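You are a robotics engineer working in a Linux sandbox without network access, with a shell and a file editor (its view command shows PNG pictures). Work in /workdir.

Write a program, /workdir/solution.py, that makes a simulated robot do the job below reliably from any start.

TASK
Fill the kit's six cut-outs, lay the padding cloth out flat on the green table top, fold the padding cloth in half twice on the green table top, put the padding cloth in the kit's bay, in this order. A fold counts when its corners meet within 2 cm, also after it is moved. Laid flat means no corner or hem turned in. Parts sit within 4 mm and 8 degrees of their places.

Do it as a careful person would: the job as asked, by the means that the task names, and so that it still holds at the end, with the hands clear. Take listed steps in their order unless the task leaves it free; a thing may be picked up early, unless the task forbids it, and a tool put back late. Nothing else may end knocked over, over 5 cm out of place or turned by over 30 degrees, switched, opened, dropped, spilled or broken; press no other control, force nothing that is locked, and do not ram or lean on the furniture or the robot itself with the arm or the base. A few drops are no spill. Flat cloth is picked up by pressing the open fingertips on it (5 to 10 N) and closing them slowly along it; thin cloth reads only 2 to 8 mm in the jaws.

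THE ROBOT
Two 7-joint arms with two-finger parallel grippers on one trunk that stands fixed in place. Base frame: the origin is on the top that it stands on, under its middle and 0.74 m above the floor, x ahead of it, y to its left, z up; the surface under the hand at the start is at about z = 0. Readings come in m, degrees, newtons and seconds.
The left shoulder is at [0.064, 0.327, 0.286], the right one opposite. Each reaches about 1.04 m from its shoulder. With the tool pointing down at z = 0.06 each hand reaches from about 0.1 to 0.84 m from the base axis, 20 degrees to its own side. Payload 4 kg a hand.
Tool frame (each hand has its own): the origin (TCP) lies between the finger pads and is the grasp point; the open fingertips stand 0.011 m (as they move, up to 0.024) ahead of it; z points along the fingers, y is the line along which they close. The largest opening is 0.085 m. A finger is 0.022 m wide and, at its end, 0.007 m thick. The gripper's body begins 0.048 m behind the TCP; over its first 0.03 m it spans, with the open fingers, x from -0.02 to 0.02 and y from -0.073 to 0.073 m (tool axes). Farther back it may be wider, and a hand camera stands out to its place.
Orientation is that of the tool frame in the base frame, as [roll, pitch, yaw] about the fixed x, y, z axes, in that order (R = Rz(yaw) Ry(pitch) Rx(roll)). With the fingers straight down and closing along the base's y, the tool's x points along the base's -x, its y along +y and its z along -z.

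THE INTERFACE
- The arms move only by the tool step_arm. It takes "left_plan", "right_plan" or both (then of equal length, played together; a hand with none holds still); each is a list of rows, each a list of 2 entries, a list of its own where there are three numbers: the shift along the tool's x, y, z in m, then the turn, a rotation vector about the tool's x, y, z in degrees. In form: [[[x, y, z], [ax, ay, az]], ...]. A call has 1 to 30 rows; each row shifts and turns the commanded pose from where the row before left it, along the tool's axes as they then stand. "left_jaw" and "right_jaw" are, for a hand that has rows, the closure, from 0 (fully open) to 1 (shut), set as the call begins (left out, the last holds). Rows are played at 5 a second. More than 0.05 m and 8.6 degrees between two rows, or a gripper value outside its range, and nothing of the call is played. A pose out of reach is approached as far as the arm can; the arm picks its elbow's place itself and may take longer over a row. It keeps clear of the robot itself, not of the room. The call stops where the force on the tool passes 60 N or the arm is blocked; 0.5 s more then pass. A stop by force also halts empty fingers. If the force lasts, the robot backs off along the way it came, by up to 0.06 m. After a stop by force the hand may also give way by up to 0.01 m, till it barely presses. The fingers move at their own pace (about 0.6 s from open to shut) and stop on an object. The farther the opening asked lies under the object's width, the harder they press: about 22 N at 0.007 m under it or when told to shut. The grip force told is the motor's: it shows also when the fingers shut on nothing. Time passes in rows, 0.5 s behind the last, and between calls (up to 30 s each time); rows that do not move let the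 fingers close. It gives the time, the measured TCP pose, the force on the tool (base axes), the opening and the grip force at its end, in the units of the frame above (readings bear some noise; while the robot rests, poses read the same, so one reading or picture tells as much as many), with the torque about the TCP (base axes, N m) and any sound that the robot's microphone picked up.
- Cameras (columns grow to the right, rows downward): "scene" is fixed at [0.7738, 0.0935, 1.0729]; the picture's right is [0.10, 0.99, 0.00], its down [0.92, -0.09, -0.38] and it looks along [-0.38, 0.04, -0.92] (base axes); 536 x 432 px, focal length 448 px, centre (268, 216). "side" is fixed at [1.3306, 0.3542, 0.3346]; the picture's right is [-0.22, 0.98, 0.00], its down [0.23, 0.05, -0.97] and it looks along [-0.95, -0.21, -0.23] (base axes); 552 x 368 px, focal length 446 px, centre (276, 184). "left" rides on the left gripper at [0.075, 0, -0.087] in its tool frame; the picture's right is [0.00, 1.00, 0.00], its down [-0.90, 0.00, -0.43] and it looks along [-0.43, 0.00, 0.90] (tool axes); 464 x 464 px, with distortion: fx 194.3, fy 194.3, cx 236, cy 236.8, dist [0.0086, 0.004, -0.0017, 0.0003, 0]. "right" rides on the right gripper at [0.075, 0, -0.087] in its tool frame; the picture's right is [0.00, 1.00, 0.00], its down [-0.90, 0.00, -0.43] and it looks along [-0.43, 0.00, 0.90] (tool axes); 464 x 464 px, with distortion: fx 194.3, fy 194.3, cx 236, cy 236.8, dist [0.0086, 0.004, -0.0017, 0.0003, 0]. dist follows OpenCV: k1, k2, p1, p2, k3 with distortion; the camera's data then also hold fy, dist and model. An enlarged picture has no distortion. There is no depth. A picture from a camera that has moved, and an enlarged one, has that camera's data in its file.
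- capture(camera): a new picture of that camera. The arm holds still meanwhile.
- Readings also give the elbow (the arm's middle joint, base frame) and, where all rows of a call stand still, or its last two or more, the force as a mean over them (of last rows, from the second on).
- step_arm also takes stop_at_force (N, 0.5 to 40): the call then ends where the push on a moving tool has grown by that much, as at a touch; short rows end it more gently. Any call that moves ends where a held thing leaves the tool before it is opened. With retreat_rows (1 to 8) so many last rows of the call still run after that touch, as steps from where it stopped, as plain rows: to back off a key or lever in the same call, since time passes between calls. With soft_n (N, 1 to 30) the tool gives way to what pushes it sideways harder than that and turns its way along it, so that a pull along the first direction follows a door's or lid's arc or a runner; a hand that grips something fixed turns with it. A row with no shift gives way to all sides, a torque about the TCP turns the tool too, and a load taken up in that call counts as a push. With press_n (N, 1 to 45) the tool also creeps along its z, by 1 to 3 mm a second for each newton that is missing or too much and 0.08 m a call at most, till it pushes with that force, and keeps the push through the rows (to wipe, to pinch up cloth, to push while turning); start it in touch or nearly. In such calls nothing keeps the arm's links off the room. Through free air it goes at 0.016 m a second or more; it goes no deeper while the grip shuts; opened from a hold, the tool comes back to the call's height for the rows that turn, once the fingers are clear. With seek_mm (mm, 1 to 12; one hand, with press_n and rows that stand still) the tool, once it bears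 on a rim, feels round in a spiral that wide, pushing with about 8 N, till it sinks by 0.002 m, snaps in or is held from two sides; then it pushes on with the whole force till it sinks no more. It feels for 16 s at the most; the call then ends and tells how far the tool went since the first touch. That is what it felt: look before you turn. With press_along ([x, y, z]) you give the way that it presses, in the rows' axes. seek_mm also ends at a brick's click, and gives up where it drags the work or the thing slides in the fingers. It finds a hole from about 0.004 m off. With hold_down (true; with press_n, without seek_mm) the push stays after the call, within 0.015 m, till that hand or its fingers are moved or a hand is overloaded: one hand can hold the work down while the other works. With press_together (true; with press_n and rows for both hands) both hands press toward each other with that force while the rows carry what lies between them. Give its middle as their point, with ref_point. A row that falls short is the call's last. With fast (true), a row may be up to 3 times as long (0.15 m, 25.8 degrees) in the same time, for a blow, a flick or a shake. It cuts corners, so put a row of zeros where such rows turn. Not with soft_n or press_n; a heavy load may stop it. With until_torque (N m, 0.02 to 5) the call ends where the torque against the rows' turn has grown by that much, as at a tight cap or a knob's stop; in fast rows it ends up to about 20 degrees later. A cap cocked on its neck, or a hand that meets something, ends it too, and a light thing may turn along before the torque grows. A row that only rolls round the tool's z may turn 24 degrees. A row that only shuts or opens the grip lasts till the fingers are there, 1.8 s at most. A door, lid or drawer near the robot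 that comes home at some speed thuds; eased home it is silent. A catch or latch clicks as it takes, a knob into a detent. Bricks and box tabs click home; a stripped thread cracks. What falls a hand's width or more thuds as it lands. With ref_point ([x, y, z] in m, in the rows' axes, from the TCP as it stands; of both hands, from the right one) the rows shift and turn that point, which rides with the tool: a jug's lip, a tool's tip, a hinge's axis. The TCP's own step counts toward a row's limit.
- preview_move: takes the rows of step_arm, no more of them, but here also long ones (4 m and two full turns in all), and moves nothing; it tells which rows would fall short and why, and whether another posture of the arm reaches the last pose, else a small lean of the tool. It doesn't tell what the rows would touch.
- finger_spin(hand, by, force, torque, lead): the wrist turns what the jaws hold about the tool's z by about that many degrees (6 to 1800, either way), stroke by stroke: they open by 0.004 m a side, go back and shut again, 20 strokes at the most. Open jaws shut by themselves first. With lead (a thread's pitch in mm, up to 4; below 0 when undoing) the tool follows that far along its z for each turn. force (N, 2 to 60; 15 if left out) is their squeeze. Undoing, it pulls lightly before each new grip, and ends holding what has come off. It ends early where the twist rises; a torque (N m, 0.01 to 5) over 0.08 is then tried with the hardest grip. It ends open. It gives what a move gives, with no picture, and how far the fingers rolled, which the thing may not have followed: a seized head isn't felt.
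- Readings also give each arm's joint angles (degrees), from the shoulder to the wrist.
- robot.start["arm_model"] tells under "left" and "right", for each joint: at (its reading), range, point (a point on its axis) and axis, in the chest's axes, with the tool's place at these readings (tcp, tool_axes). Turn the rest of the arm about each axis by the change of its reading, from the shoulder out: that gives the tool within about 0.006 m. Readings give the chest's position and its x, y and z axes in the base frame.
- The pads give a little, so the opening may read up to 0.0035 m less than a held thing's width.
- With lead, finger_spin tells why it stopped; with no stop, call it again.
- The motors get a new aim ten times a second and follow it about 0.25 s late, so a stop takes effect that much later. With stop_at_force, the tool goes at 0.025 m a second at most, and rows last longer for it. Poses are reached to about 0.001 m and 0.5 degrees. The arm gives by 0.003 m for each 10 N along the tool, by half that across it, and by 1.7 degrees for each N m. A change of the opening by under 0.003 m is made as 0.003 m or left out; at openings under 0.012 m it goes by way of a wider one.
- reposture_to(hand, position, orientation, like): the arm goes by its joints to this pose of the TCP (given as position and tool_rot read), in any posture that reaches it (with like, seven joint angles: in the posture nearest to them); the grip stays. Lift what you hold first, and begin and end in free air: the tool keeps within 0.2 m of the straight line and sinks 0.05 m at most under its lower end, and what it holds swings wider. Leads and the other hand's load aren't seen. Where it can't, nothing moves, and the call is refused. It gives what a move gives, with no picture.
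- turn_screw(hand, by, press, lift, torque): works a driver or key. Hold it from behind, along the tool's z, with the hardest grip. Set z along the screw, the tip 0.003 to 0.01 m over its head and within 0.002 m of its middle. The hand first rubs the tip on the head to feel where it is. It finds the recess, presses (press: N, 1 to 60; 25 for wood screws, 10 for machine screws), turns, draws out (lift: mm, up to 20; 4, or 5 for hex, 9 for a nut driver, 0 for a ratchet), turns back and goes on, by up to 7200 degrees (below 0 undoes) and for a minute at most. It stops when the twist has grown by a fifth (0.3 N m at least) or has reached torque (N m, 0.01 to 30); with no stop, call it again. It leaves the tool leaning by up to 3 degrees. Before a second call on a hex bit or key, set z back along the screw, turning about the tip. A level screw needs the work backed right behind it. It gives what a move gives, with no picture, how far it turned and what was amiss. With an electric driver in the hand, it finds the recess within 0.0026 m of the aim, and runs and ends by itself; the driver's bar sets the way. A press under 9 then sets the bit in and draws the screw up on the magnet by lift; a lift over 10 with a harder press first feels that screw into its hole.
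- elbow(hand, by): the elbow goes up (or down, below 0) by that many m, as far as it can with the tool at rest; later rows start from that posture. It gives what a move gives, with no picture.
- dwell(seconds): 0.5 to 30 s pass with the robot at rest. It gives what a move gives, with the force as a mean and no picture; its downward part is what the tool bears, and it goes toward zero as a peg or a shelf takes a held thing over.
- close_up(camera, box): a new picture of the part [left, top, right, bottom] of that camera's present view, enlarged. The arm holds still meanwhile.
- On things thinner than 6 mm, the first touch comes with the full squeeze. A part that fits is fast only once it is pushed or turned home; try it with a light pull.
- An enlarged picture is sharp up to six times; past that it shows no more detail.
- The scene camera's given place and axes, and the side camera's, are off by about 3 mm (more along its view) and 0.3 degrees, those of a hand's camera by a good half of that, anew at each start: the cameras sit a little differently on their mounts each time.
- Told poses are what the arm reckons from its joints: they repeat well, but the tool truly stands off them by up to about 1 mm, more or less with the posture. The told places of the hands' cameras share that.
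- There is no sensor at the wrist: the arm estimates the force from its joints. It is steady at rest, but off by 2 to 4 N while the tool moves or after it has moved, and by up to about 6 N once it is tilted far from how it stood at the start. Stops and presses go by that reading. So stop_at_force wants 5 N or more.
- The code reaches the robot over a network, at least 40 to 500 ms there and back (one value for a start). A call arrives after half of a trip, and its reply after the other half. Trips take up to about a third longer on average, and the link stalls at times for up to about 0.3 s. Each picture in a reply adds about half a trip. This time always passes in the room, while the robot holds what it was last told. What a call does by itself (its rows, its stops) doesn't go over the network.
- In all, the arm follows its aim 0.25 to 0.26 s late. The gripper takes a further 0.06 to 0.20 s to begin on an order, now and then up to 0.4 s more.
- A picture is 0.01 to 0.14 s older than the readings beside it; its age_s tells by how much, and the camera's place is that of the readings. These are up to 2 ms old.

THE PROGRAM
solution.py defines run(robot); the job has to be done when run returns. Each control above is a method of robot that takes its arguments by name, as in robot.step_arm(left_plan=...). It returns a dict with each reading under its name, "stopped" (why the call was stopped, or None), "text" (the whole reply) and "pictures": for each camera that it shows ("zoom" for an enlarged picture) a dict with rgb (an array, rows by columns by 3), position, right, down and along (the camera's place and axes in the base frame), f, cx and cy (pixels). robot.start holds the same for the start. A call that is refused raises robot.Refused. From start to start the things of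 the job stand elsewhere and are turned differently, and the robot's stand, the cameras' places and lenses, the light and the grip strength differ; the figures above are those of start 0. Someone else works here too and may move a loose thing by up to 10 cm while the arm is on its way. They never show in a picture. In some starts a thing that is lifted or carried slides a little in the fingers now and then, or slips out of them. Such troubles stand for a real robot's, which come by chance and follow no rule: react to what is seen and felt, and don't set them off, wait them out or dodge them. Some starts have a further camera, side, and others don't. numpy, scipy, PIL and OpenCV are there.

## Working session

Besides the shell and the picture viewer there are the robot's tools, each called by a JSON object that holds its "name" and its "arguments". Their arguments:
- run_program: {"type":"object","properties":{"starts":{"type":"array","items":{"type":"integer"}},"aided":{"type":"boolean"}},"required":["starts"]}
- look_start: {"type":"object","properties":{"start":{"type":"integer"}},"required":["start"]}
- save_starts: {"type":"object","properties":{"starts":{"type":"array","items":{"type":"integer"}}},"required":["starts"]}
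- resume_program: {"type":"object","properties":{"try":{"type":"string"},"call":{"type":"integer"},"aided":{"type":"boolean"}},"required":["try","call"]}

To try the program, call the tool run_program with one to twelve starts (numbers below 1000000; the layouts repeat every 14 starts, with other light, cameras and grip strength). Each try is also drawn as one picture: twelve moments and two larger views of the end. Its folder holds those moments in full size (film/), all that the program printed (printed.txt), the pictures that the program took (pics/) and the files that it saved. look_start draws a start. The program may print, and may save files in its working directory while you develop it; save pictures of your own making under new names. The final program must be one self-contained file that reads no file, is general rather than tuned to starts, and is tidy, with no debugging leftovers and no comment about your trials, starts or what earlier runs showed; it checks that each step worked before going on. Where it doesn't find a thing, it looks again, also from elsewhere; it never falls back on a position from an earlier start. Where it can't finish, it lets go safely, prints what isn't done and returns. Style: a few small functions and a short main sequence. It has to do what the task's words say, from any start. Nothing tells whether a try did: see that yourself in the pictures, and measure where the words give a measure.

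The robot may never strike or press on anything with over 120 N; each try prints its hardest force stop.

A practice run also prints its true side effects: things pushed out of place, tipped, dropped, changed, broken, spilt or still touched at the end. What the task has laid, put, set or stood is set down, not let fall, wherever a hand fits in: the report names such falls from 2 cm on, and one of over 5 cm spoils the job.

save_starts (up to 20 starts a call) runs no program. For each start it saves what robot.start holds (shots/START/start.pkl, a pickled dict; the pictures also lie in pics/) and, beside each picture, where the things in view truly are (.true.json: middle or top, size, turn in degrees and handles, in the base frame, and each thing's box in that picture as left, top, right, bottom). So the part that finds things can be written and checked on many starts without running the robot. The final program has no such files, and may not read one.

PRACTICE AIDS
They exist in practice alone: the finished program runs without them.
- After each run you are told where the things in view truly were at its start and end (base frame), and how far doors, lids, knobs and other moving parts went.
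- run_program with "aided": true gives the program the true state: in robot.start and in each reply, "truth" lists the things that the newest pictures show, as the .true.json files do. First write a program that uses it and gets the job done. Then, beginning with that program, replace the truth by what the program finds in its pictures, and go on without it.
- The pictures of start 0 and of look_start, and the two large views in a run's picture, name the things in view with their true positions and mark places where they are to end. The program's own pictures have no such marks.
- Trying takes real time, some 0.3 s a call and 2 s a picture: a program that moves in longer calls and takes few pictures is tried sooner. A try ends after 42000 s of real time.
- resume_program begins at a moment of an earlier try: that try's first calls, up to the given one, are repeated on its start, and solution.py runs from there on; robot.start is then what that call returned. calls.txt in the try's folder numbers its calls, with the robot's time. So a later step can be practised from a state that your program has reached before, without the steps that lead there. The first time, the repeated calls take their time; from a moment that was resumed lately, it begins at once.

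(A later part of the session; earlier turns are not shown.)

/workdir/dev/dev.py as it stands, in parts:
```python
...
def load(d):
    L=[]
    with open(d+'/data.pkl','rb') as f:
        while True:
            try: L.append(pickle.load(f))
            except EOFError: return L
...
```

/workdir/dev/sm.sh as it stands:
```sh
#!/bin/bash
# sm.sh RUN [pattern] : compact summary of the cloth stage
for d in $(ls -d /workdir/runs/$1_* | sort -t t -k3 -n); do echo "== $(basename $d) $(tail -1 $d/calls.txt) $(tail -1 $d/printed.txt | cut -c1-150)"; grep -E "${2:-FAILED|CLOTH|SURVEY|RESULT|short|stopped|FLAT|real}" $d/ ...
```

```bash
cd /workdir && cat dev/dev.py; python3 - <<'E'
import json,glob
f=sorted(glob.glob('shots/0/*scene*.true.json')+glob.glob('shots/0/pics/*scene*.true.json'))
print(f)
d=json.load(open(f[0]))
for t in (d if isinstance(d,list) else d.get('things',d)):
    if 'cloth' in json.dumps(t): print(json.dumps(t)[:1500])
E
```

```text
import numpy as np, pickle, time, cv2
truth=None; T0=time.time(); arms=None; N=[0]; last=None
np.set_printoptions(precision=4,suppress=True,linewidth=200)
def fmt(a):
    if isinstance(a,(float,np.floating)): return '%.4g'%a
    if isinstance(a,(tuple,list)): return '['+' '.join(map(fmt,a))+']'
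    if isinstance(a,dict): return '{'+' '.join(f'{k}:{fmt(v)}' for k,v in a.items())+'}'
    return str(a)
def log(*a):
    with open('log.txt','a') as f: print('%5.0f'%(arms.reading['time'] if arms else 0),*map(fmt,a),file=f)
def called(a,control,reply):
    global truth,arms,last
    arms=a; N[0]+=1
    if 'truth' in reply: truth=reply['truth']
    if control in('close_up','capture'): last=list(reply['pictures'].values())[0]
    if reply['stopped'] and 'as was asked' not in reply['stopped']: log('   stopped:',reply['stopped'][:200])
def things(name): return [t for t in truth or [] if t['name']==name]
def keep(tag,**k):
    r={x:v for x,v in arms.reading.items() if x not in('pictures','text','truth')}
    with open('data.pkl','ab') as f: pickle.dump(dict(tag=tag,pic=last,truth=truth,reading=r,**k),f)
def load(d):
    L=[]
    with open(d+'/data.pkl','rb') as f:
        while True:
            try: L.append(pickle.load(f))
            except EOFError: return L
def save(name,rgb): cv2.imwrite(name,np.clip(rgb,0,255).astype(np.uint8)[...,::-1] if rgb.ndim==3 else np.clip(rgb,0,255).astype(np.uint8))
def short(a,paths):
    for h,p in paths.items():
        q=a.pose(h); e=np.linalg.norm(np.hstack(q)[:3]-np.hstack(p[-1][:2]))
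        if e>0.0135: log('   short',h,e,np.hstack(p[-1][:2]),p[-1].yaw,'at',np.hstack(q),a.reading[h+'_joint angles'])
PARTS=('lashing coil','small cam buckle','edge guard')
def nearest(xy):
    L=[t for t in truth or [] if t['name'] in PARTS]
    if not L: return None
    t=min(L,key=lambda t:np.linalg.norm(np.array(t['centre'][:2])-xy)); return t['centre'],t['yaw'],t['tilt']
def inhand(rig,h):
    p=rig.pose(h); t=nearest(p.xy)
    if t is None: return None
    d=np.array(t[0][:2])-p.xy; y=np.radians(p.yaw); return np.round(1000*np.array([d@[np.cos(y),np.sin(y)],d@[-np.sin(y),np.cos(y)],p.z-t[0][2]]),1),t[2]
def cloth():
    t=things('padding cloth'); return np.array(t[0]['own_corners']) if t else None
YAW=[45]
def cl(tag=''):
    t=things('padding cloth')
    if not t: log('  #',tag,'not in view'); return None
    t=t[0]; C=np.array(t['own_corners']); y=np.radians(YAW[0]); U=np.c_[C[:,:2]@[np.cos(y),np.sin(y)],C[:,:2]@[-np.sin(y),np.cos(y)],C[:,2]]
    d=lambda i,j:int(round(1000*np.linalg.norm(C[i]-C[j])))
    log('  #',tag,' '.join('(%d %d %d)'%tuple(np.round(p*1000)) for p in U),'open',t['lies_open'],'top',t['top_z'],'sides',[d(i,(i+1)%4) for i in range(4)],'diag',[d(0,2),d(1,3)]); return C
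def snap(rig,cam='scene',rad=0.24,c=None):
    p=rig.call('capture',camera=cam)['pictures'][cam] if cam not in CAM else CAM[cam]; CAM[cam]=p
    if c is None:
        t=things('padding cloth'); c=t[0]['centre'] if t else [0.33,0.04,0]
    d=np.array(c)-p['position']; z=d@p['along']; u=p['cx']+p['f']*(d@p['right'])/z; v=p['cy']+p['f']*(d@p['down'])/z; k=p['f']*rad/z; H,W=p['rgb'].shape[:2]
    rig.call('close_up',camera=cam,box=[float(np.clip(x,0,n)) for x,n in((u-k,W),(v-k,H),(u+k,W),(v+k,H))])
CAM={}
def uv(u,v): y=np.radians(YAW[0]); return u*np.array([np.cos(y),np.sin(y)])+v*np.array([-np.sin(y),np.cos(y)])
LASTC=[None]
def which(xy):
    C=cloth()
    if C is None: return None
    d=np.linalg.norm(C[:,:2]-xy,axis=1); return 'c%d@%dmm'%(d.argmin(),d.min()*1000)
TRIES=7
def peek(rig,cam,depth=0.3,c=None):
    if cam not in rig.robot.start['pictures'] and cam not in CAM and not RESUMED[0]: return
    try: snap(rig,cam,0.06+0.7*depth,c)
    except Exception as e: return
    keep('peek')
RESUMED=[False]
def foldcheck(centre,line):
    C=cloth()
    if C is None: return None
    y=np.radians(line); d=C[:,:2]-centre; n=d@[np.sin(y),-np.cos(y)]; e=d@[np.cos(y),np.sin(y)]
    return 'n',np.round(n*1000),'e',np.round(e*1000)
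def result(tag):
    C=cloth()
    if C is None: return log('RESULT',tag,'not seen')
    D=np.linalg.norm(C[:,None]-C,axis=2)*1000
    if tag=='fold1': log('RESULT',tag,sorted(np.round(D[np.triu_indices(4,1)]))[:2])
    else: log('RESULT',tag,'max',round(D.max()))
def variant():
    import os
    p='/workdir/dev/counter'; n=int(open(p).read()); open(p,'w').write(str(n+1)); return n
LIMIT=[1e9]
def budget(rig,Failed):
    if rig.reading['time']>LIMIT[0]: raise Failed('dev time limit')
['shots/0/pics/000_scene.true.json']
{"name": "padding cloth", "centre": [0.198, -0.143, 0.019], "corners": [[0.233, -0.048, 0.013], [0.114, -0.092, 0.001], [0.172, -0.244, 0.007], [0.282, -0.114, 0.001]], "top_z": 0.056, "own_corners": [[0.172, -0.244, 0.007], [0.242, -0.173, 0.002], [0.282, -0.114, 0.001], [0.143, -0.093, 0.002]], "lies_open": 0.21, "box": [150, 152, 196, 200]}
```

```bash
cd /workdir && dev/sm.sh 086 "SURVEY|frame|brushed|stretched|FLAT|survey area|laid" 170 | head -260
```

```text
== 086_start0 746 1667.8 s step_arm Stopped because dev time limit. Not done: spreading, folding and packing the cloth.
  316   # SURVEY area 0.20 open 0.21 top 0.056 sides [100 71 141 154] diag [170 127]
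  389   # laid open 0.53 top 0.024 sides [275 313 232 233] diag [384 95]
  413   # SURVEY area 0.55 open 0.55 top 0.032 sides [287 312 232 249] diag [404 95]
  460   # laid open 0.93 top 0.026 sides [307 270 291 301] diag [439 386]
  483   # SURVEY area 0.97 open 0.94 top 0.026 sides [306 278 293 302] diag [442 390]
  483 frame [296. 319. 320. 306.] [446. 431.] hems [284. 316. 308. 301.] missing [ 9.  9.  5. 18.]
  503   # stretched 42 open 0.93 top 0.026 sides [297 272 295 297] diag [446 371]
  520   # survey area 0.97 open 0.93 top 0.026 sides [297 272 295 297] diag [446 371]
  520 frame [306. 315. 313. 306.] [449. 427.] hems [283. 309. 299. 304.] missing [ 8. 20.  4. 15.]
  537   # brushed open 0.89 top 0.027 sides [270 257 292 284] diag [402 376]
  559   # survey area 0.89 open 0.87 top 0.026 sides [265 249 295 300] diag [423 355]
  559 frame [274. 288. 319. 310.] [424. 417.] hems [259. 292. 307. 303.] missing [13. 13.  6. 23.]
  577   # brushed open 0.9 top 0.02 sides [287 275 305 308] diag [408 422]
  599   # survey area 0.95 open 0.93 top 0.025 sides [291 275 294 296] diag [417 399]
  599 frame [307. 314. 307. 298.] [410. 456.] hems [284. 311. 302. 303.] missing [ 9. 25.  3.  8.]
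  643   # laid open 0.94 top 0.025 sides [297 281 301 263] diag [422 384]
  667   # SURVEY area 0.98 open 0.96 top 0.024 sides [297 281 299 293] diag [435 391]
  667 frame [315. 315. 305. 312.] [435. 446.] hems [291. 315. 290. 309.] missing [ 2. 23.  7.  9.]
  685   # brushed open 0.9 top 0.025 sides [286 268 295 294] diag [402 405]
  706   # survey area 0.79 open 0.78 top 0.027 sides [258 210 299 299] diag [417 320]
  751   # laid open 0.94 top 0.035 sides [314 309 299 263] diag [429 405]
  775   # SURVEY area 0.99 open 0.97 top 0.025 sides [315 308 297 299] diag [443 418]
  775 frame [313. 316. 314. 313.] [447. 441.] hems [307. 316. 298. 308.] missing [2. 4. 8. 9.]
  793   # stretched 28 open 0.98 top 0.013 sides [317 308 297 300] diag [443 420]
  817   # survey area 1.00 open 0.98 top 0.013 sides [317 308 297 300] diag [443 420]
  817 frame [311. 317. 318. 313.] [447. 444.] hems [305. 317. 301. 313.] missing [ 2.  4.  5. 12.]
  836   # stretched 21 open 0.98 top 0.013 sides [315 313 297 300] diag [446 420]
  854   # survey area 1.00 open 0.98 top 0.013 sides [315 313 297 300] diag [446 420]
  854 frame [314. 318. 316. 312.] [448. 442.] hems [312. 316. 301. 311.] missing [ 1.  2.  5. 10.]
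  907   # SURVEY area 0.76 open 0.75 top 0.023 sides [161 296 290 298] diag [397 333]
  980   # laid open 0.53 top 0.026 sides [303 213 177 215] diag [356 109]
 1004   # SURVEY area 0.55 open 0.55 top 0.029 sides [299 210 182 209] diag [360 110]
 1048   # laid open 0.91 top 0.032 sides [262 305 295 280] diag [425 379]
 1073   # SURVEY area 0.96 open 0.93 top 0.017 sides [294 308 295 287] diag [439 396]
 1073 frame [300. 312. 316. 303.] [443. 427.] hems [301. 310. 314. 291.] missing [ 7.  2.  1. 20.]
 1090   # brushed open 0.92 top 0.015 sides [304 305 290 295] diag [411 432]
 1111   # survey area 0.68 open 0.67 top 0.041 sides [305 310 186 242] diag [415 280]
 1156   # laid open 0.93 top 0.024 sides [308 273 279 297] diag [418 399]
 1182   # SURVEY area 0.96 open 0.94 top 0.019 sides [306 305 280 297] diag [439 399]
 1182 frame [308. 319. 305. 302.] [430. 442.] hems [300. 314. 306. 297.] missing [10.  5.  5.  6.]
 1199   # stretched 29 open 0.98 top 0.019 sides [303 307 294 297] diag [444 404]
 1218   # survey area 0.99 open 0.98 top 0.019 sides [303 307 294 297] diag [444 404]
 1218 frame [309. 316. 314. 314.] [439. 447.] hems [299. 310. 314. 309.] missing [13.  5.  3.  2.]
 1237   # stretched 27 open 0.98 top 0.019 sides [309 308 294 300] diag [446 408]
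 1255   # survey area 1.00 open 0.98 top 0.019 sides [309 308 294 300] diag [446 408]
 1255 frame [315. 319. 311. 311.] [441. 446.] hems [302. 315. 313. 308.] missing [13.  2.  3.  4.]
 1299   # laid open 0.97 top 0.023 sides [307 309 297 272] diag [436 400]
 1326   # SURVEY area 1.00 open 0.98 top 0.019 sides [307 308 293 284] diag [441 400]
 1326 frame [311. 317. 317. 312.] [440. 449.] hems [293. 315. 314. 309.] missing [17.  2.  5.  1.]
 1345   # stretched 33 open 0.98 top 0.019 sides [310 306 290 293] diag [443 403]
 1362   # survey area 1.00 open 0.98 top 0.019 sides [310 306 290 293] diag [443 403]
 1362 frame [316. 318. 313. 309.] [442. 447.] hems [300. 315. 313. 306.] missing [14.  3.  4.  3.]
 1380   # stretched 26 open 0.99 top 0.019 sides [311 307 291 295] diag [445 404]
 1399   # survey area 1.00 open 0.99 top 0.019 sides [311 307 291 295] diag [445 404]
 1399 frame [317. 318. 314. 310.] [442. 448.] hems [301. 317. 313. 305.] missing [15.  2.  5.  4.]
 1416   # stretched 21 open 0.99 top 0.019 sides [311 307 298 293] diag [447 406]
 1434   # survey area 1.01 open 0.99 top 0.019 sides [311 307 298 293] diag [447 406]
 1434 frame [316. 315. 316. 316.] [444. 450.] hems [298. 316. 311. 313.] missing [16.  3.  5.  1.]
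 1480   # laid open 0.96 top 0.023 sides [313 269 286 296] diag [426 397]
 1507   # SURVEY area 0.98 open 0.97 top 0.02 sides [311 296 292 296] diag [445 398]
 1507 frame [318. 319. 304. 306.] [437. 445.] hems [302. 317. 301. 307.] missing [16.  2.  3.  5.]
 1525   # stretched 25 open 0.97 top 0.043 sides [305 313 293 295] diag [448 403]
 1545   # survey area 1.00 open 0.99 top 0.015 sides [305 310 296 295] diag [448 403]
 1545 frame [317. 316. 313. 313.] [440. 450.] hems [299. 314. 307. 311.] missing [17.  2.  8.  2.]
 1564   # stretched 27 open 0.99 top 0.015 sides [307 312 293 297] diag [447 406]
 1580   # survey area 1.01 open 0.99 top 0.015 sides [307 312 293 297] diag [447 406]
 1580 frame [317. 319. 312. 312.] [443. 448.] hems [302. 314. 309. 309.] missing [15.  2.  8.  3.]
 1653   # laid open 0.49 top 0.028 sides [299 219 192 246] diag [361 63]
== 086_start1 517 922.7 s step_arm 
  332   # SURVEY area 0.18 open 0.19 top 0.057 sides [89 85 139 138] diag [174 118]
  429   # laid open 0.48 top 0.029 sides [288 282 313 279] diag [418 32]
  450   # SURVEY area 0.49 open 0.5 top 0.02 sides [300 282 313 291] diag [430 32]
  491   # laid open 0.72 top 0.018 sides [289 149 311 276] diag [421 277]
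  512   # SURVEY area 0.72 open 0.73 top 0.018 sides [291 149 313 290] diag [425 280]
  548   # laid open 0.95 top 0.021 sides [310 303 260 314] diag [419 419]
  571   # SURVEY area 0.98 open 0.97 top 0.016 sides [310 307 289 312] diag [428 432]
  571 frame [311. 314. 307. 312.] [436. 444.] hems [307. 313. 282. 311.] missing [ 4.  5. 11. 15.]
  587   # stretched 44 open 0.97 top 0.019 sides [309 302 300 310] diag [432 431]
  604   # survey area 0.96 open 0.97 top 0.019 sides [309 302 300 310] diag [432 431]
  604 frame [308. 312. 307. 301.] [431. 437.] hems [305. 307. 294. 301.] missing [ 6.  5.  3. 10.]
  620   # stretched 32 open 0.97 top 0.038 sides [309 307 313 312] diag [444 432]
  638   # survey area 0.97 open 0.96 top 0.01 sides [308 308 309 312] diag [444 431]
  638 frame [306. 315. 310. 305.] [431. 443.] hems [305. 311. 305. 306.] missing [4. 5. 5. 2.]
  655   # stretched 21 open 0.97 top 0.01 sides [315 307 309 312] diag [444 435]
  671   # survey area 0.98 open 0.97 top 0.01 sides [315 307 309 312] diag [444 435]
  671 frame [314. 315. 309. 305.] [436. 442.] hems [312. 310. 307. 305.] missing [4. 5. 3. 3.]
  686   # stretched 21 open 1 top 0.007 sides [314 315 310 311] diag [446 438]
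  702   # survey area 0.99 open 1 top 0.007 sides [314 315 310 311] diag [446 438]
  702 frame [312. 311. 312. 314.] [439. 445.] hems [312. 309. 306. 313.] missing [4. 3. 4. 3.]
  717   # stretched 20 open 1 top 0.007 sides [313 314 315 311] diag [447 439]
  734   # survey area 1.00 open 1 top 0.007 sides [313 314 315 311] diag [447 439]
  734 frame [311. 313. 315. 313.] [440. 446.] hems [311. 309. 309. 312.] missing [4. 5. 4. 2.]
  734   # FLAT calls 418 open 1 top 0.007 sides [313 314 315 311] diag [447 439]
  777   # laid open 0.48 top 0.025 sides [5 313 7 316] diag [317 312]
  860   # laid open 0.26 top 0.026 sides [2 13 9 7] diag [12 9]
== 086_start2 884 1763.7 s step_arm 
  627   # SURVEY area 0.22 open 0.24 top 0.071 sides [109 108 169 142] diag [217 120]
  693   # laid open 0.46 top 0.03 sides [250 164 298 227] diag [401 148]
  717   # SURVEY area 0.50 open 0.51 top 0.029 sides [269 164 298 260] diag [414 148]
  756   # laid open 0.96 top 0.023 sides [306 310 263 296] diag [428 401]
  779   # SURVEY area 0.97 open 0.98 top 0.016 sides [306 310 285 298] diag [433 415]
  779 frame [306. 318. 312. 309.] [449. 431.] hems [285. 310. 304. 309.] missing [13.  8.  9.  4.]
  797   # stretched 41 open 0.96 top 0.014 sides [307 305 291 306] diag [428 427]
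  814   # survey area 0.98 open 0.96 top 0.014 sides [307 305 291 306] diag [428 427]
  814 frame [314. 315. 311. 307.] [448. 433.] hems [299. 305. 304. 303.] missing [14.  4.  8.  3.]
  831   # stretched 27 open 0.99 top 0.016 sides [307 307 294 309] diag [429 431]
  848   # survey area 0.98 open 0.99 top 0.016 sides [307 307 294 309] diag [429 431]
  848 frame [314. 315. 312. 306.] [448. 434.] hems [298. 307. 305. 305.] missing [17.  1.  8.  4.]
  864   # stretched 21 open 0.96 top 0.015 sides [310 305 291 308] diag [431 428]
  880   # survey area 0.97 open 0.96 top 0.015 sides [310 305 291 308] diag [431 428]
  880 frame [307. 313. 312. 307.] [446. 430.] hems [296. 306. 307. 306.] missing [12.  1.  8.  3.]
  898   # stretched 20 open 0.97 top 0.015 sides [314 306 294 312] diag [434 432]
  915   # survey area 0.98 open 0.97 top 0.015 sides [314 306 294 312] diag [434 432]
  915 frame [309. 316. 314. 306.] [447. 433.] hems [296. 312. 310. 306.] missing [13.  2.  6.  3.]
  958   # laid open 0.95 top 0.024 sides [266 309 313 306] diag [428 415]
  981   # SURVEY area 0.98 open 0.98 top 0.016 sides [277 308 313 309] diag [426 427]
  981 frame [317. 312. 302. 315.] [442. 439.] hems [314. 313. 286. 314.] missing [ 3.  1.  6. 11.]
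  999   # stretched 40 open 0.98 top 0.016 sides [284 314 312 307] diag [427 433]
 1018   # survey area 0.98 open 0.98 top 0.016 sides [284 314 312 307] diag [427 433]
 1018 frame [316. 310. 302. 315.] [441. 437.] hems [312. 310. 295. 312.] missing [3. 1. 5. 3.]
 1035   # stretched 31 open 0.97 top 0.016 sides [284 314 311 306] diag [426 432]
 1054   # survey area 0.97 open 0.97 top 0.016 sides [284 314 311 306] diag [426 432]
 1054 frame [315. 309. 301. 315.] [440. 436.] hems [312. 308. 294. 312.] missing [3. 2. 4. 3.]
 1098   # laid open 0.95 top 0.022 sides [314 314 254 300] diag [426 408]
 1121   # SURVEY area 0.98 open 0.97 top 0.016 sides [314 314 275 300] diag [429 420]
 1121 frame [303. 317. 317. 315.] [445. 440.] hems [284. 313. 311. 313.] missing [11.  8.  6.  5.]
 1141   # stretched 42 open 0.97 top 0.017 sides [313 310 288 295] diag [435 417]
 1158   # survey area 0.98 open 0.97 top 0.017 sides [313 310 288 295] diag [435 417]
 1158 frame [312. 311. 316. 312.] [446. 439.] hems [280. 306. 309. 311.] missing [12. 21.  4.  5.]
 1174   # brushed open 0.89 top 0.016 sides [309 310 292 260] diag [423 404]
 1193   # survey area 0.90 open 0.89 top 0.016 sides [309 311 292 260] diag [423 405]
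 1193 frame [288. 283. 311. 313.] [422. 423.] hems [281. 276. 306. 310.] missing [ 4.  4.  6. 10.]
 1236   # laid open 0.94 top 0.023 sides [263 312 307 296] diag [423 409]
 1262   # SURVEY area 0.98 open 0.96 top 0.017 sides [283 315 307 298] diag [424 426]
 1262 frame [317. 310. 301. 315.] [433. 445.] hems [309. 309. 294. 314.] missing [ 2. 10.  6.  5.]
 1279   # stretched 32 open 0.97 top 0.017 sides [282 315 306 296] diag [423 424]
 1297   # survey area 0.97 open 0.97 top 0.017 sides [282 315 306 296] diag [423 424]
 1297 frame [316. 308. 302. 313.] [434. 443.] hems [308. 303. 295. 314.] missing [ 1. 10.  2.  6.]
 1315   # stretched 23 open 0.98 top 0.017 sides [282 314 312 310] diag [420 440]
 1332   # survey area 0.98 open 0.98 top 0.017 sides [282 314 313 309] diag [420 440]
 1332 frame [317. 314. 300. 311.] [430. 448.] hems [313. 309. 293. 312.] missing [2. 4. 2. 5.]
 1394   # laid open 0.55 top 0.044 sides [245 252 304 190] diag [115 339]
 1420   # SURVEY area 0.59 open 0.59 top 0.036 sides [272 277 310 196] diag [114 371]
 1462   # laid open 0.95 top 0.026 sides [303 308 263 297] diag [428 398]
 1485   # SURVEY area 0.99 open 0.97 top 0.022 sides [301 308 301 301] diag [436 421]
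 1485 frame [307. 314. 316. 316.] [443. 443.] hems [296. 314. 309. 313.] missing [9. 3. 5. 2.]
 1503   # stretched 30 open 0.98 top 0.022 sides [299 310 314 308] diag [439 431]
 1519   # survey area 1.00 open 0.98 top 0.022 sides [299 310 314 308] diag [439 431]
 1519 frame [317. 314. 312. 315.] [446. 444.] hems [314. 315. 307. 310.] missing [5. 3. 5. 1.]
 1536   # stretched 19 open 1 top 0.04 sides [313 314 313 311] diag [442 442]
 1554   # survey area 1.01 open 1 top 0.013 sides [311 315 313 311] diag [442 442]
 1554 frame [315. 316. 317. 314.] [447. 445.] hems [312. 316. 315. 312.] missing [3. 2. 1. 1.]
 1554   # FLAT calls 785 open 1 top 0.013 sides [311 315 313 311] diag [442 442]
 1603   # laid open 0.49 top 0.022 sides [13 317 4 312] diag [314 315]
 1694   # laid open 0.25 top 0.027 sides [6 4 3 9] diag [10 4]
== 086_start3 450 882.1 s step_arm 
  459   # SURVEY area 0.22 open 0.22 top 0.062 sides [104 84 154 177] diag [187 144]
  559   # laid open 0.58 top 0.031 sides [285 296 176 289] diag [116 415]
  580   # SURVEY area 0.59 open 0.6 top 0.026 sides [302 305 182 301] diag [122 421]
  619   # laid open 0.96 top 0.024 sides [312 316 312 259] diag [422 425]
  640   # SURVEY area 0.98 open 0.97 top 0.017 sides [312 315 313 289] diag [435 434]
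  640 frame [310. 311. 313. 312.] [437. 444.] hems [289. 313. 311. 311.] missing [ 7. 14.  2.  1.]
  657   # stretched 37 open 0.99 top 0.007 sides [312 315 314 313] diag [440 447]
  674   # survey area 1.00 open 0.99 top 0.007 sides [312 315 314 313] diag [440 447]
  674 frame [315. 314. 311. 314.] [439. 447.] hems [311. 312. 311. 310.] missing [2. 3. 2. 2.]
  674   # FLAT calls 350 open 0.99 top 0.007 sides [312 315 314 313] diag [440 447]
  714   # laid open 0.49 top 0.023 sides [4 318 4 313] diag [316 315]
  795   # laid open 0.24 top 0.026 sides [7 16 6 18] diag [22 11]
== 086_start4 289 454.4 s step_arm Stopped because a buckle could not be seated. Not done: filling the cut-outs; spreading, folding and packing the cloth.
== 086_start5 769 1693.8 s reposture_to Stopped because dev time limit. Not done: spreading, folding and packing the cloth.
  386   # SURVEY area 0.22 open 0.23 top 0.062 sides [92 81 139 159] diag [171 136]
  497   # laid open 0.51 top 0.025 sides [303 278 314 298] diag [445 36]
  519   # SURVEY area 0.53 open 0.54 top 0.017 sides [309 278 314 306] diag [449 36]
  566   # laid open 0.93 top 0.016 sides [291 277 275 306] diag [434 377]
  591   # SURVEY area 0.95 open 0.95 top 0.016 sides [290 277 288 306] diag [434 385]
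  591 frame [292. 308. 321. 311.] [433. 438.] hems [282. 279. 317. 310.] missing [ 3.  9. 33.  4.]
  609   # brushed open 0.95 top 0.016 sides [289 279 288 306] diag [434 386]
  633   # survey area 0.95 open 0.95 top 0.016 sides [289 279 288 306] diag [434 386]
  633 frame [292. 309. 321. 311.] [433. 438.] hems [285. 279. 316. 308.] missing [ 2.  9. 34.  4.]
  677   # laid open 0.93 top 0.025 sides [278 281 298 265] diag [417 375]
  702   # SURVEY area 0.96 open 0.95 top 0.016 sides [282 281 301 290] diag [434 380]
  702 frame [307. 311. 312. 306.] [437. 438.] hems [291. 307. 283. 304.] missing [ 3. 18.  8. 31.]
  719   # brushed open 0.95 top 0.016 sides [279 282 301 290] diag [434 378]
  740   # survey area 0.96 open 0.95 top 0.016 sides [279 282 301 290] diag [434 378]
  740 frame [307. 311. 313. 307.] [437. 439.] hems [291. 307. 283. 307.] missing [ 2. 17.  7. 33.]
  784   # laid open 0.93 top 0.025 sides [292 279 267 294] diag [420 380]
  809   # SURVEY area 0.98 open 0.97 top 0.016 sides [292 278 299 304] diag [431 398]
  809 frame [316. 309. 309. 314.] [440. 443.] hems [312. 302. 294. 287.] missing [30.  4.  5. 16.]
  820   # brushed open 0.97 top 0.016 sides [292 278 299 304] diag [431 398]
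  840   # survey area 0.98 open 0.97 top 0.016 sides [292 278 299 304] diag [431 398]
  840 frame [316. 310. 309. 314.] [440. 443.] hems [312. 302. 295. 288.] missing [30.  4.  5. 16.]
  884   # laid open 0.94 top 0.022 sides [284 284 310 263] diag [427 379]
  910   # SURVEY area 0.98 open 0.97 top 0.017 sides [286 284 311 285] diag [440 382]
  910 frame [317. 309. 304. 320.] [442. 441.] hems [288. 308. 292. 314.] missing [ 7. 28.  0. 12.]
  927   # brushed open 0.97 top 0.017 sides [283 284 311 285] diag [440 380]
  949   # survey area 0.98 open 0.97 top 0.017 sides [283 284 311 285] diag [440 380]
  949 frame [317. 309. 304. 320.] [442. 442.] hems [284. 310. 292. 314.] missing [ 7. 31.  1. 13.]
 1033   # laid open 0.54 top 0.021 sides [287 216 208 250] diag [355 44]
 1058   # SURVEY area 0.55 open 0.56 top 0.021 sides [291 298 297 252] diag [446 44]
 1102   # laid open 0.93 top 0.032 sides [251 298 310 280] diag [418 384]
 1126   # SURVEY area 0.97 open 0.96 top 0.022 sides [292 300 310 288] diag [440 399]
 1126 frame [303. 314. 316. 309.] [442. 437.] hems [298. 304. 314. 294.] missing [ 1.  9.  3. 16.]
 1144   # stretched 32 open 0.98 top 0.022 sides [294 300 304 294] diag [445 396]
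 1163   # survey area 0.98 open 0.98 top 0.022 sides [294 300 304 294] diag [445 396]
 1163 frame [307. 309. 315. 315.] [449. 432.] hems [299. 305. 316. 299.] missing [ 1.  8.  1. 16.]
 1182   # stretched 27 open 0.98 top 0.022 sides [296 299 301 294] diag [444 395]
 1199   # survey area 0.98 open 0.98 top 0.022 sides [296 299 301 294] diag [444 395]
 1199 frame [309. 308. 314. 316.] [449. 433.] hems [302. 303. 314. 300.] missing [ 1.  8.  1. 15.]
 1218   # stretched 24 open 0.98 top 0.016 sides [299 297 300 293] diag [446 393]
 1236   # survey area 0.99 open 0.98 top 0.016 sides [299 297 300 293] diag [446 393]
 1236 frame [313. 314. 310. 315.] [450. 435.] hems [302. 312. 312. 298.] missing [ 1. 11.  2. 15.]
 1278   # laid open 0.95 top 0.021 sides [293 300 300 264] diag [427 390]
 1301   # SURVEY area 0.98 open 0.98 top 0.015 sides [294 300 303 283] diag [443 389]
 1301 frame [303. 309. 318. 315.] [437. 443.] hems [287. 296. 317. 313.] missing [17.  3. 16.  3.]
 1320   # stretched 39 open 1 top 0.015 sides [300 300 302 296] diag [447 399]
 1338   # survey area 1.00 open 1 top 0.015 sides [300 300 302 296] diag [447 399]
 1338 frame [314. 317. 315. 313.] [443. 447.] hems [300. 302. 316. 313.] missing [15.  1. 16.  2.]
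 1356   # stretched 26 open 1 top 0.016 sides [300 299 301 296] diag [447 397]
 1375   # survey area 1.01 open 1 top 0.016 sides [300 299 301 296] diag [447 397]
 1375 frame [315. 318. 316. 314.] [444. 448.] hems [300. 304. 315. 313.] missing [14.  1. 15.  2.]
 1393   # stretched 22 open 1 top 0.016 sides [297 301 302 296] diag [445 399]
 1411   # survey area 1.00 open 1 top 0.016 sides [297 301 302 296] diag [445 399]
 1411 frame [314. 316. 315. 314.] [442. 447.] hems [300. 298. 315. 314.] missing [15.  3. 15.  1.]
 1453   # laid open 0.95 top 0.022 sides [261 294 303 292] diag [428 383]
 1477   # SURVEY area 0.98 open 0.97 top 0.016 sides [285 293 304 290] diag [442 384]
 1477 frame [318. 312. 302. 314.] [443. 438.] hems [316. 297. 284. 311.] missing [ 2. 17.  3. 18.]
 1496   # stretched 42 open 1 top 0.039 sides [303 301 303 295] diag [448 399]
 1515   # survey area 1.00 open 1 top 0.017 sides [299 299 303 295] diag [448 396]
 1515 frame [315. 317. 313. 315.] [448. 443.] hems [315. 300. 300. 315.] missing [ 2. 17.  1. 14.]
 1533   # stretched 26 open 1 top 0.015 sides [298 299 303 296] diag [446 398]
 1552   # survey area 1.01 open 1 top 0.015 sides [298 299 303 296] diag [446 398]
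 1552 frame [316. 317. 314. 314.] [448. 444.] hems [303. 313. 302. 314.] missing [ 2. 11.  3. 14.]
 1570   # stretched 24 open 1 top 0.016 sides [303 302 303 296] diag [445 405]
 1588   # survey area 1.01 open 1 top 0.016 sides [303 302 303 296] diag [445 405]
 1588 frame [314. 317. 315. 315.] [447. 445.] hems [302. 313. 305. 312.] missing [ 1. 12.  1. 11.]
 1606   # stretched 24 open 0.99 top 0.016 sides [302 302 302 295] diag [443 406]
 1624   # survey area 1.00 open 0.99 top 0.016 sides [302 302 302 295] diag [443 406]
 1624 frame [316. 315. 314. 315.] [447. 444.] hems [303. 310. 303. 312.] missing [ 4. 10.  1. 11.]
 1672   # laid open 0.95 top 0.02 sides [303 300 255 299] diag [429 387]
== 086_start6 216 395.4 s step_arm Stopped because no loose buckle was found. Not done: filling the cut-outs; spreading, folding and packing the cloth.
== 086_start7 509 941.5 s step_arm 
  402   # SURVEY area 0.22 open 0.23 top 0.061 sides [91 89 153 174] diag [179 148]
  468   # laid open 0.4 top 0.036 sides [224 298 269 194] diag [394 50]
  491   # SURVEY area 0.43 open 0.43 top 0.049 sides [234 298 267 198] diag [375 52]
  544   # laid open 0.92 top 0.034 sides [298 241 282 290] diag [417 365]
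  566   # SURVEY area 0.95 open 0.93 top 0.021 sides [302 279 285 291] diag [435 379]
  566 frame [296. 318. 317. 299.] [443. 425.] hems [286. 308. 285. 305.] missing [15.  5.  8. 25.]
  581   # brushed open 0.94 top 0.021 sides [302 279 310 313] diag [435 415]
  601   # survey area 0.96 open 0.94 top 0.021 sides [303 279 304 307] diag [435 405]
  601 frame [296. 317. 319. 300.] [443. 428.] hems [286. 307. 309. 308.] missing [16.  6.  8.  4.]
  618   # stretched 40 open 0.92 top 0.02 sides [312 268 304 305] diag [437 402]
  636   # survey area 0.94 open 0.92 top 0.02 sides [312 268 304 305] diag [437 402]
  636 frame [290. 314. 315. 299.] [441. 419.] hems [271. 310. 309. 309.] missing [18.  7.  8.  4.]
  651   # brushed open 0.93 top 0.02 sides [312 296 296 304] diag [449 404]
  672   # survey area 0.95 open 0.93 top 0.02 sides [312 295 297 304] diag [449 404]
  672 frame [301. 312. 313. 302.] [450. 418.] hems [295. 312. 307. 301.] missing [4. 9. 8. 3.]
  688   # stretched 31 open 0.95 top 0.02 sides [309 311 301 301] diag [450 412]
  706   # survey area 0.97 open 0.95 top 0.02 sides [309 311 301 301] diag [450 412]
  706 frame [315. 309. 308. 309.] [453. 424.] hems [314. 309. 303. 306.] missing [1. 3. 5. 3.]
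```

```bash
cd /workdir && cat dev/x27.py; ls runs | tail -16; cat runs/088*/log.txt | cut -c1-220 | head -60; cat dev/t18.py
```

```text
def state(rig,tag):
    o=survey(rig,WORK.xy); F=frame(o); T=tips(o); C=dev.cloth(); idx=[length(F-c[:2]).argmin() for c in C]
    dev.cl(tag); dev.log('   e',[round(1000*length(F[i]-c[:2])) for i,c in zip(idx,C)],'m',[round(1000*length(F[i]-T[i])) for i in idx],'z',[round(1000*c[2]) for c in C])
    return F[idx]
def iron(rig,tip,centre,secs,pin=0.062,last=0.05,force=6):
    out=unit(heading(tip-centre)); hand=min(SIDE,key=lambda h:abs(reach(h,tip)-0.45)); rig.park(OTHER[hand])
    pose=stance(rig,{hand:(tip-(pin-0.006)*out,heading(out))})[hand]
    come_down(rig,{hand:pose},0.012); rig.grip([hand],0.012,rows=4,press_n=force); G=[]
    for gap in np.linspace(0.012,last,6)[1:]:
        rig.go(hand,rig.pose(hand)._replace(xy=tip-(pin-gap/2)*out),settle=1,gap=gap,press_n=force); G.append((round(rig.gap(hand)*1000),round(rig.pose(hand).z*1000,1),round(rig.force(hand)[2])))
    dev.log(G); dev.cl('ironed'); dev.peek(rig,'side',0.0,raised(tip-0.02*out,0.01))
    if secs: rig.call('dwell',seconds=secs)
    rig.rise([hand],0.07,step=0.012); dev.cl('up'); dev.peek(rig,'side',0.0,raised(tip-0.02*out,0.01))
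tray=Place(np.array([0.594,0.311]),45); edge=Place(np.array([0.4843,-0.1228]),135); WORK=Work(np.array([0.3461,0.079]),45,edge,tray)
def run(robot):
    rig=Rig(robot); dev.RESUMED[0]=True; dev.YAW[0]=45
    F=state(rig,'start')
    for k,*a in SEQ:
        dev.log('IRON',k,a); iron(rig,F[k],F.mean(0),*a); F=state(rig,'after')
084_start12
085_start12
086_start0
086_start1
086_start10
086_start13
086_start2
086_start3
086_start4
086_start5
086_start6
086_start7
086_start8
086_start9
087_start0
088_start0
  495   # start (148 -23 8) (453 -52 1) (466 -330 3) (174 -324 26) open 0.94 top 0.026 sides [306 278 293 302] diag [442 390]
  495    e [9 19 9 27] m [6 9 8 18] z [8 1 3 26]
  495 IRON 3 [0]
  512 [[20 25.4 8] [27 25.3 6] [35 24.6 6] [43 23.8 5] [50 22.8 4]]
  512   # ironed (135 -39 9) (445 -46 2) (449 -353 1) (146 -348 21) open 0.98 top 0.021 sides [310 307 304 309] diag [444 425]
  516   # up (135 -39 9) (444 -47 1) (448 -354 1) (151 -344 25) open 0.98 top 0.025 sides [309 307 298 306] diag [444 418]
  530   # after (135 -39 9) (444 -47 1) (448 -354 1) (151 -344 25) open 0.98 top 0.025 sides [309 307 298 306] diag [444 418]
  530    e [7 6 1 20] m [3 8 3 10] z [9 1 1 25]
  530 IRON 3 [30]
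  547 [[20 25.7 5] [27 25.3 5] [35 24.5 7] [42 23.9 3] [51 22.4 5]]
  547   # ironed (123 -51 9) (432 -57 1) (436 -366 1) (128 -361 18) open 1 top 0.018 sides [309 308 309 311] diag [444 430]
  580   # up (118 -54 9) (427 -62 1) (431 -371 1) (132 -361 24) open 0.98 top 0.024 sides [309 308 301 307] diag [445 421]
  597   # after (118 -54 9) (427 -62 1) (431 -371 1) (132 -360 24) open 0.98 top 0.024 sides [309 308 300 306] diag [445 420]
  597    e [6 6 1 18] m [5 8 2 9] z [9 1 1 24]
  597 IRON 1 [0]
  613 [[20 25.7 6] [27 25.1 5] [36 24.6 4] [43 23.8 4] [50 22.5 4]]
  613   # ironed (134 -42 10) (445 -42 1) (446 -356 1) (147 -348 25) open 1 top 0.025 sides [311 314 300 307] diag [443 428]
  615   # up (134 -42 10) (444 -44 1) (446 -356 1) (147 -348 25) open 1 top 0.025 sides [311 312 300 307] diag [443 426]
  628   # after (134 -42 10) (444 -44 1) (446 -356 1) (147 -348 25) open 1 top 0.025 sides [311 312 300 307] diag [443 426]
  628    e [7 4 2 19] m [4 4 3 9] z [10 1 1 25]
import sys,glob; sys.path.insert(0,'/workdir/dev')
from S import *
# corner zooms of nearly open cloth
tiles=[]
for r in sys.argv[1:]:
    r,_,sl=r.partition('@')
    D=[d for d in dev.load('runs/'+r) if d['tag']=='cloth' and d['outline'] is not None and area(d['outline'])>0.9*CLOTH**2]
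    if sl: D=eval('D['+sl+']')
    for d in D:
        t=[t for t in d['truth'] if t['name']=='padding cloth'][0]; C=np.array(t['own_corners'])
        p=Picture(d['pic'],1.0); F=frame(d['outline']); T=tips(d['outline'])
        for k,c in enumerate(C):
            i=length(F-c[:2]).argmin(); e=length(F[i]-c[:2])
            if e<0.013: continue
            out=unit(heading(F[i]-F.mean(0))); g=np.linspace(-0.045,0.045,200); ctr=F[i]-0.025*out
            X=ctr+g[None,:,None]*unit(heading(out)-90)-g[:,None,None]*out
            im=np.nan_to_num(np.exp(p.colours(raised(X,0.003),0.5))); im=np.clip(im/np.percentile(im[...,0],95)*235,0,255).astype(np.uint8)[...,::-1].copy()
            px=lambda q:(int(100+(q-ctr)@unit(heading(out)-90)/0.00045),int(100-(q-ctr)@out/0.00045))
            cv2.circle(im,px(c[:2]),3,(0,0,255),-1); cv2.circle(im,px(F[i]),3,(255,255,0),-1)
            cv2.putText(im,'%s t%d c%d z%d e%d m%d'%(r[9:],d['reading']['time'],k,c[2]*1000,e*1000,1000*length(F[i]-T[i])),(2,12),0,0.4,(255,255,255))
            tiles.append(im)
n=9; tiles=tiles[:54]; tiles+=[np.zeros_like(tiles[0])]*(-len(tiles)%n)
cv2.imwrite('dev/m1.png',np.vstack([np.hstack(tiles[i:i+n]) for i in range(0,len(tiles),n)]))
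```

```bash
cd /workdir && grep -E "survey area|SURVEY" runs/086_start5/log.txt | cut -c1-150 | sed -n 3,22p; grep -E "survey area|SURVEY" runs/086_start0/log.txt | cut -c1-150 | sed -n 3,26p; awk '$2>1336 && $2<1342' runs/086_start5/calls.txt; awk '$2>1252 && $2<1258' runs/086_start0/calls.txt; python3 dev/t18.py 086_start5@8:14 086_start0@10:16 086_start2@4:10
```

```text
  591   # SURVEY area 0.95 (146 -344 1) (202 -59 1) (479 -66 6) (452 -353 1) open 0.95 top 0.016 sides [290 277 288 306] diag [434 385]
  633   # survey area 0.95 (146 -344 1) (200 -60 1) (479 -66 6) (452 -353 1) open 0.95 top 0.016 sides [289 279 288 306] diag [434 386]
  702   # SURVEY area 0.96 (459 -343 1) (180 -296 1) (174 -16 7) (472 -54 1) open 0.95 top 0.016 sides [282 281 301 290] diag [434 380]
  740   # survey area 0.96 (459 -343 1) (183 -298 1) (174 -16 7) (472 -54 1) open 0.95 top 0.016 sides [279 282 301 290] diag [434 378]
  809   # SURVEY area 0.98 (424 -6 1) (421 -298 1) (146 -335 1) (121 -37 1) open 0.97 top 0.016 sides [292 278 299 304] diag [431 398]
  840   # survey area 0.98 (424 -6 1) (421 -298 1) (146 -335 1) (121 -37 1) open 0.97 top 0.016 sides [292 278 299 304] diag [431 398]
  910   # SURVEY area 0.98 (140 -40 1) (425 -67 1) (452 -350 3) (142 -325 1) open 0.97 top 0.017 sides [286 284 311 285] diag [440 382]
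  949   # survey area 0.98 (140 -40 1) (422 -67 1) (452 -350 3) (142 -325 1) open 0.97 top 0.017 sides [283 284 311 285] diag [440 380]
 1058   # SURVEY area 0.55 (67 -337 12) (355 -297 21) (359 1 5) (315 -293 3) open 0.56 top 0.021 sides [291 298 297 252] diag [446 44]
 1126   # SURVEY area 0.97 (458 -337 12) (444 -45 22) (145 -28 8) (170 -336 22) open 0.96 top 0.022 sides [292 300 310 288] diag [440 399]
 1163   # survey area 0.98 (469 -337 9) (445 -45 22) (145 -32 8) (175 -334 13) open 0.98 top 0.022 sides [294 300 304 294] diag [445 396]
 1199   # survey area 0.98 (470 -339 8) (445 -45 22) (146 -35 7) (176 -334 11) open 0.98 top 0.022 sides [296 299 301 294] diag [444 395]
 1236   # survey area 0.99 (469 -346 6) (445 -47 11) (148 -36 7) (176 -334 11) open 0.98 top 0.016 sides [299 297 300 293] diag [446 393]
 1301   # SURVEY area 0.98 (456 -33 9) (163 -45 11) (141 -344 7) (442 -316 9) open 0.98 top 0.015 sides [294 300 303 283] diag [443 389]
 1338   # survey area 1.00 (462 -35 6) (163 -45 11) (139 -344 6) (441 -331 12) open 1 top 0.015 sides [300 300 302 296] diag [447 399]
 1375   # survey area 1.01 (466 -40 6) (166 -46 11) (137 -344 6) (438 -335 10) open 1 top 0.016 sides [300 299 301 296] diag [447 397]
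 1411   # survey area 1.00 (453 -33 5) (156 -45 12) (136 -345 7) (437 -328 10) open 1 top 0.016 sides [297 301 302 296] diag [445 399]
 1477   # SURVEY area 0.98 (144 -35 6) (158 -319 10) (449 -354 7) (433 -51 10) open 0.97 top 0.016 sides [285 293 304 290] diag [442 384]
 1515   # survey area 1.00 (132 -42 5) (155 -340 11) (453 -354 7) (427 -52 11) open 1 top 0.017 sides [299 299 303 295] diag [448 396]
 1552   # survey area 1.01 (136 -41 8) (155 -339 11) (453 -354 6) (431 -52 10) open 1 top 0.015 sides [298 299 303 296] diag [446 398]
  483   # SURVEY area 0.97 (148 -23 8) (453 -52 1) (466 -330 3) (174 -324 26) open 0.94 top 0.026 sides [306 278 293 302] diag [442 390]
  520   # survey area 0.97 (153 -28 9) (447 -74 1) (467 -345 1) (174 -324 26) open 0.93 top 0.026 sides [297 272 295 297] diag [446 371]
  559   # survey area 0.89 (183 -15 10) (442 -73 1) (477 -320 1) (183 -315 26) open 0.87 top 0.026 sides [265 249 295 300] diag [423 355]
  599   # survey area 0.95 (123 -74 11) (412 -103 1) (409 -378 1) (116 -369 25) open 0.93 top 0.025 sides [291 275 294 296] diag [417 399]
  667   # SURVEY area 0.98 (146 -39 5) (443 -62 1) (457 -343 1) (160 -331 24) open 0.96 top 0.024 sides [297 281 299 293] diag [435 391]
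  706   # survey area 0.79 (170 -24 2) (413 -110 1) (472 -312 1) (173 -322 24) open 0.78 top 0.027 sides [258 210 299 299] diag [417 320]
  775   # SURVEY area 0.99 (140 -40 1) (455 -41 4) (457 -349 1) (161 -337 25) open 0.97 top 0.025 sides [315 308 297 299] diag [443 418]
  817   # survey area 1.00 (139 -41 1) (455 -41 4) (457 -349 1) (161 -340 13) open 0.98 top 0.013 sides [317 308 297 300] diag [443 420]
  854   # survey area 1.00 (139 -41 1) (454 -40 1) (457 -353 1) (161 -340 13) open 0.98 top 0.013 sides [315 313 297 300] diag [446 420]
  907   # SURVEY area 0.76 (130 -40 1) (290 -21 4) (457 -266 1) (175 -334 14) open 0.75 top 0.023 sides [161 296 290 298] diag [397 333]
 1004   # SURVEY area 0.55 (75 -331 15) (371 -293 16) (339 -86 21) (269 -253 16) open 0.55 top 0.029 sides [299 210 182 209] diag [360 110]
 1073   # SURVEY area 0.96 (467 -332 17) (455 -38 9) (148 -30 9) (180 -323 1) open 0.93 top 0.017 sides [294 308 295 287] diag [439 396]
 1111   # survey area 0.68 (442 -350 9) (445 -45 14) (136 -69 3) (233 -228 1) open 0.67 top 0.041 sides [305 310 186 242] diag [415 280]
 1182   # SURVEY area 0.96 (455 -37 8) (149 -50 19) (151 -354 1) (430 -334 1) open 0.94 top 0.019 sides [306 305 280 297] diag [439 399]
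 1218   # survey area 0.99 (452 -39 8) (149 -52 19) (144 -359 1) (437 -335 1) open 0.98 top 0.019 sides [303 307 294 297] diag [444 404]
 1255   # survey area 1.00 (461 -48 7) (152 -52 19) (141 -359 1) (434 -346 1) open 0.98 top 0.019 sides [309 308 294 300] diag [446 408]
 1326   # SURVEY area 1.00 (455 -45 14) (148 -54 19) (148 -361 5) (438 -328 1) open 0.98 top 0.019 sides [307 308 293 284] diag [441 400]
 1362   # survey area 1.00 (460 -44 8) (150 -54 19) (149 -360 5) (438 -336 1) open 0.98 top 0.019 sides [310 306 290 293] diag [443 403]
 1399   # survey area 1.00 (464 -48 7) (153 -53 19) (146 -359 6) (436 -342 1) open 0.99 top 0.019 sides [311 307 291 295] diag [445 404]
 1434   # survey area 1.01 (464 -48 8) (153 -53 19) (143 -359 2) (441 -340 1) open 0.99 top 0.019 sides [311 307 298 293] diag [447 406]
 1507   # SURVEY area 0.98 (462 -39 8) (151 -51 20) (140 -346 2) (432 -333 1) open 0.97 top 0.02 sides [311 296 292 296] diag [445 398]
 1545   # survey area 1.00 (444 -25 9) (139 -29 6) (124 -339 1) (419 -319 1) open 0.99 top 0.015 sides [305 310 296 295] diag [448 403]
 1580   # survey area 1.01 (447 -30 6) (140 -28 6) (124 -339 1) (417 -325 1) open 0.99 top 0.015 sides [307 312 293 297] diag [447 406]
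617 1338.0 s step_arm
618 1338.4 s close_up
619 1339.7 s step_arm
570 1255.0 s step_arm
571 1255.4 s close_up
572 1256.8 s step_arm
```

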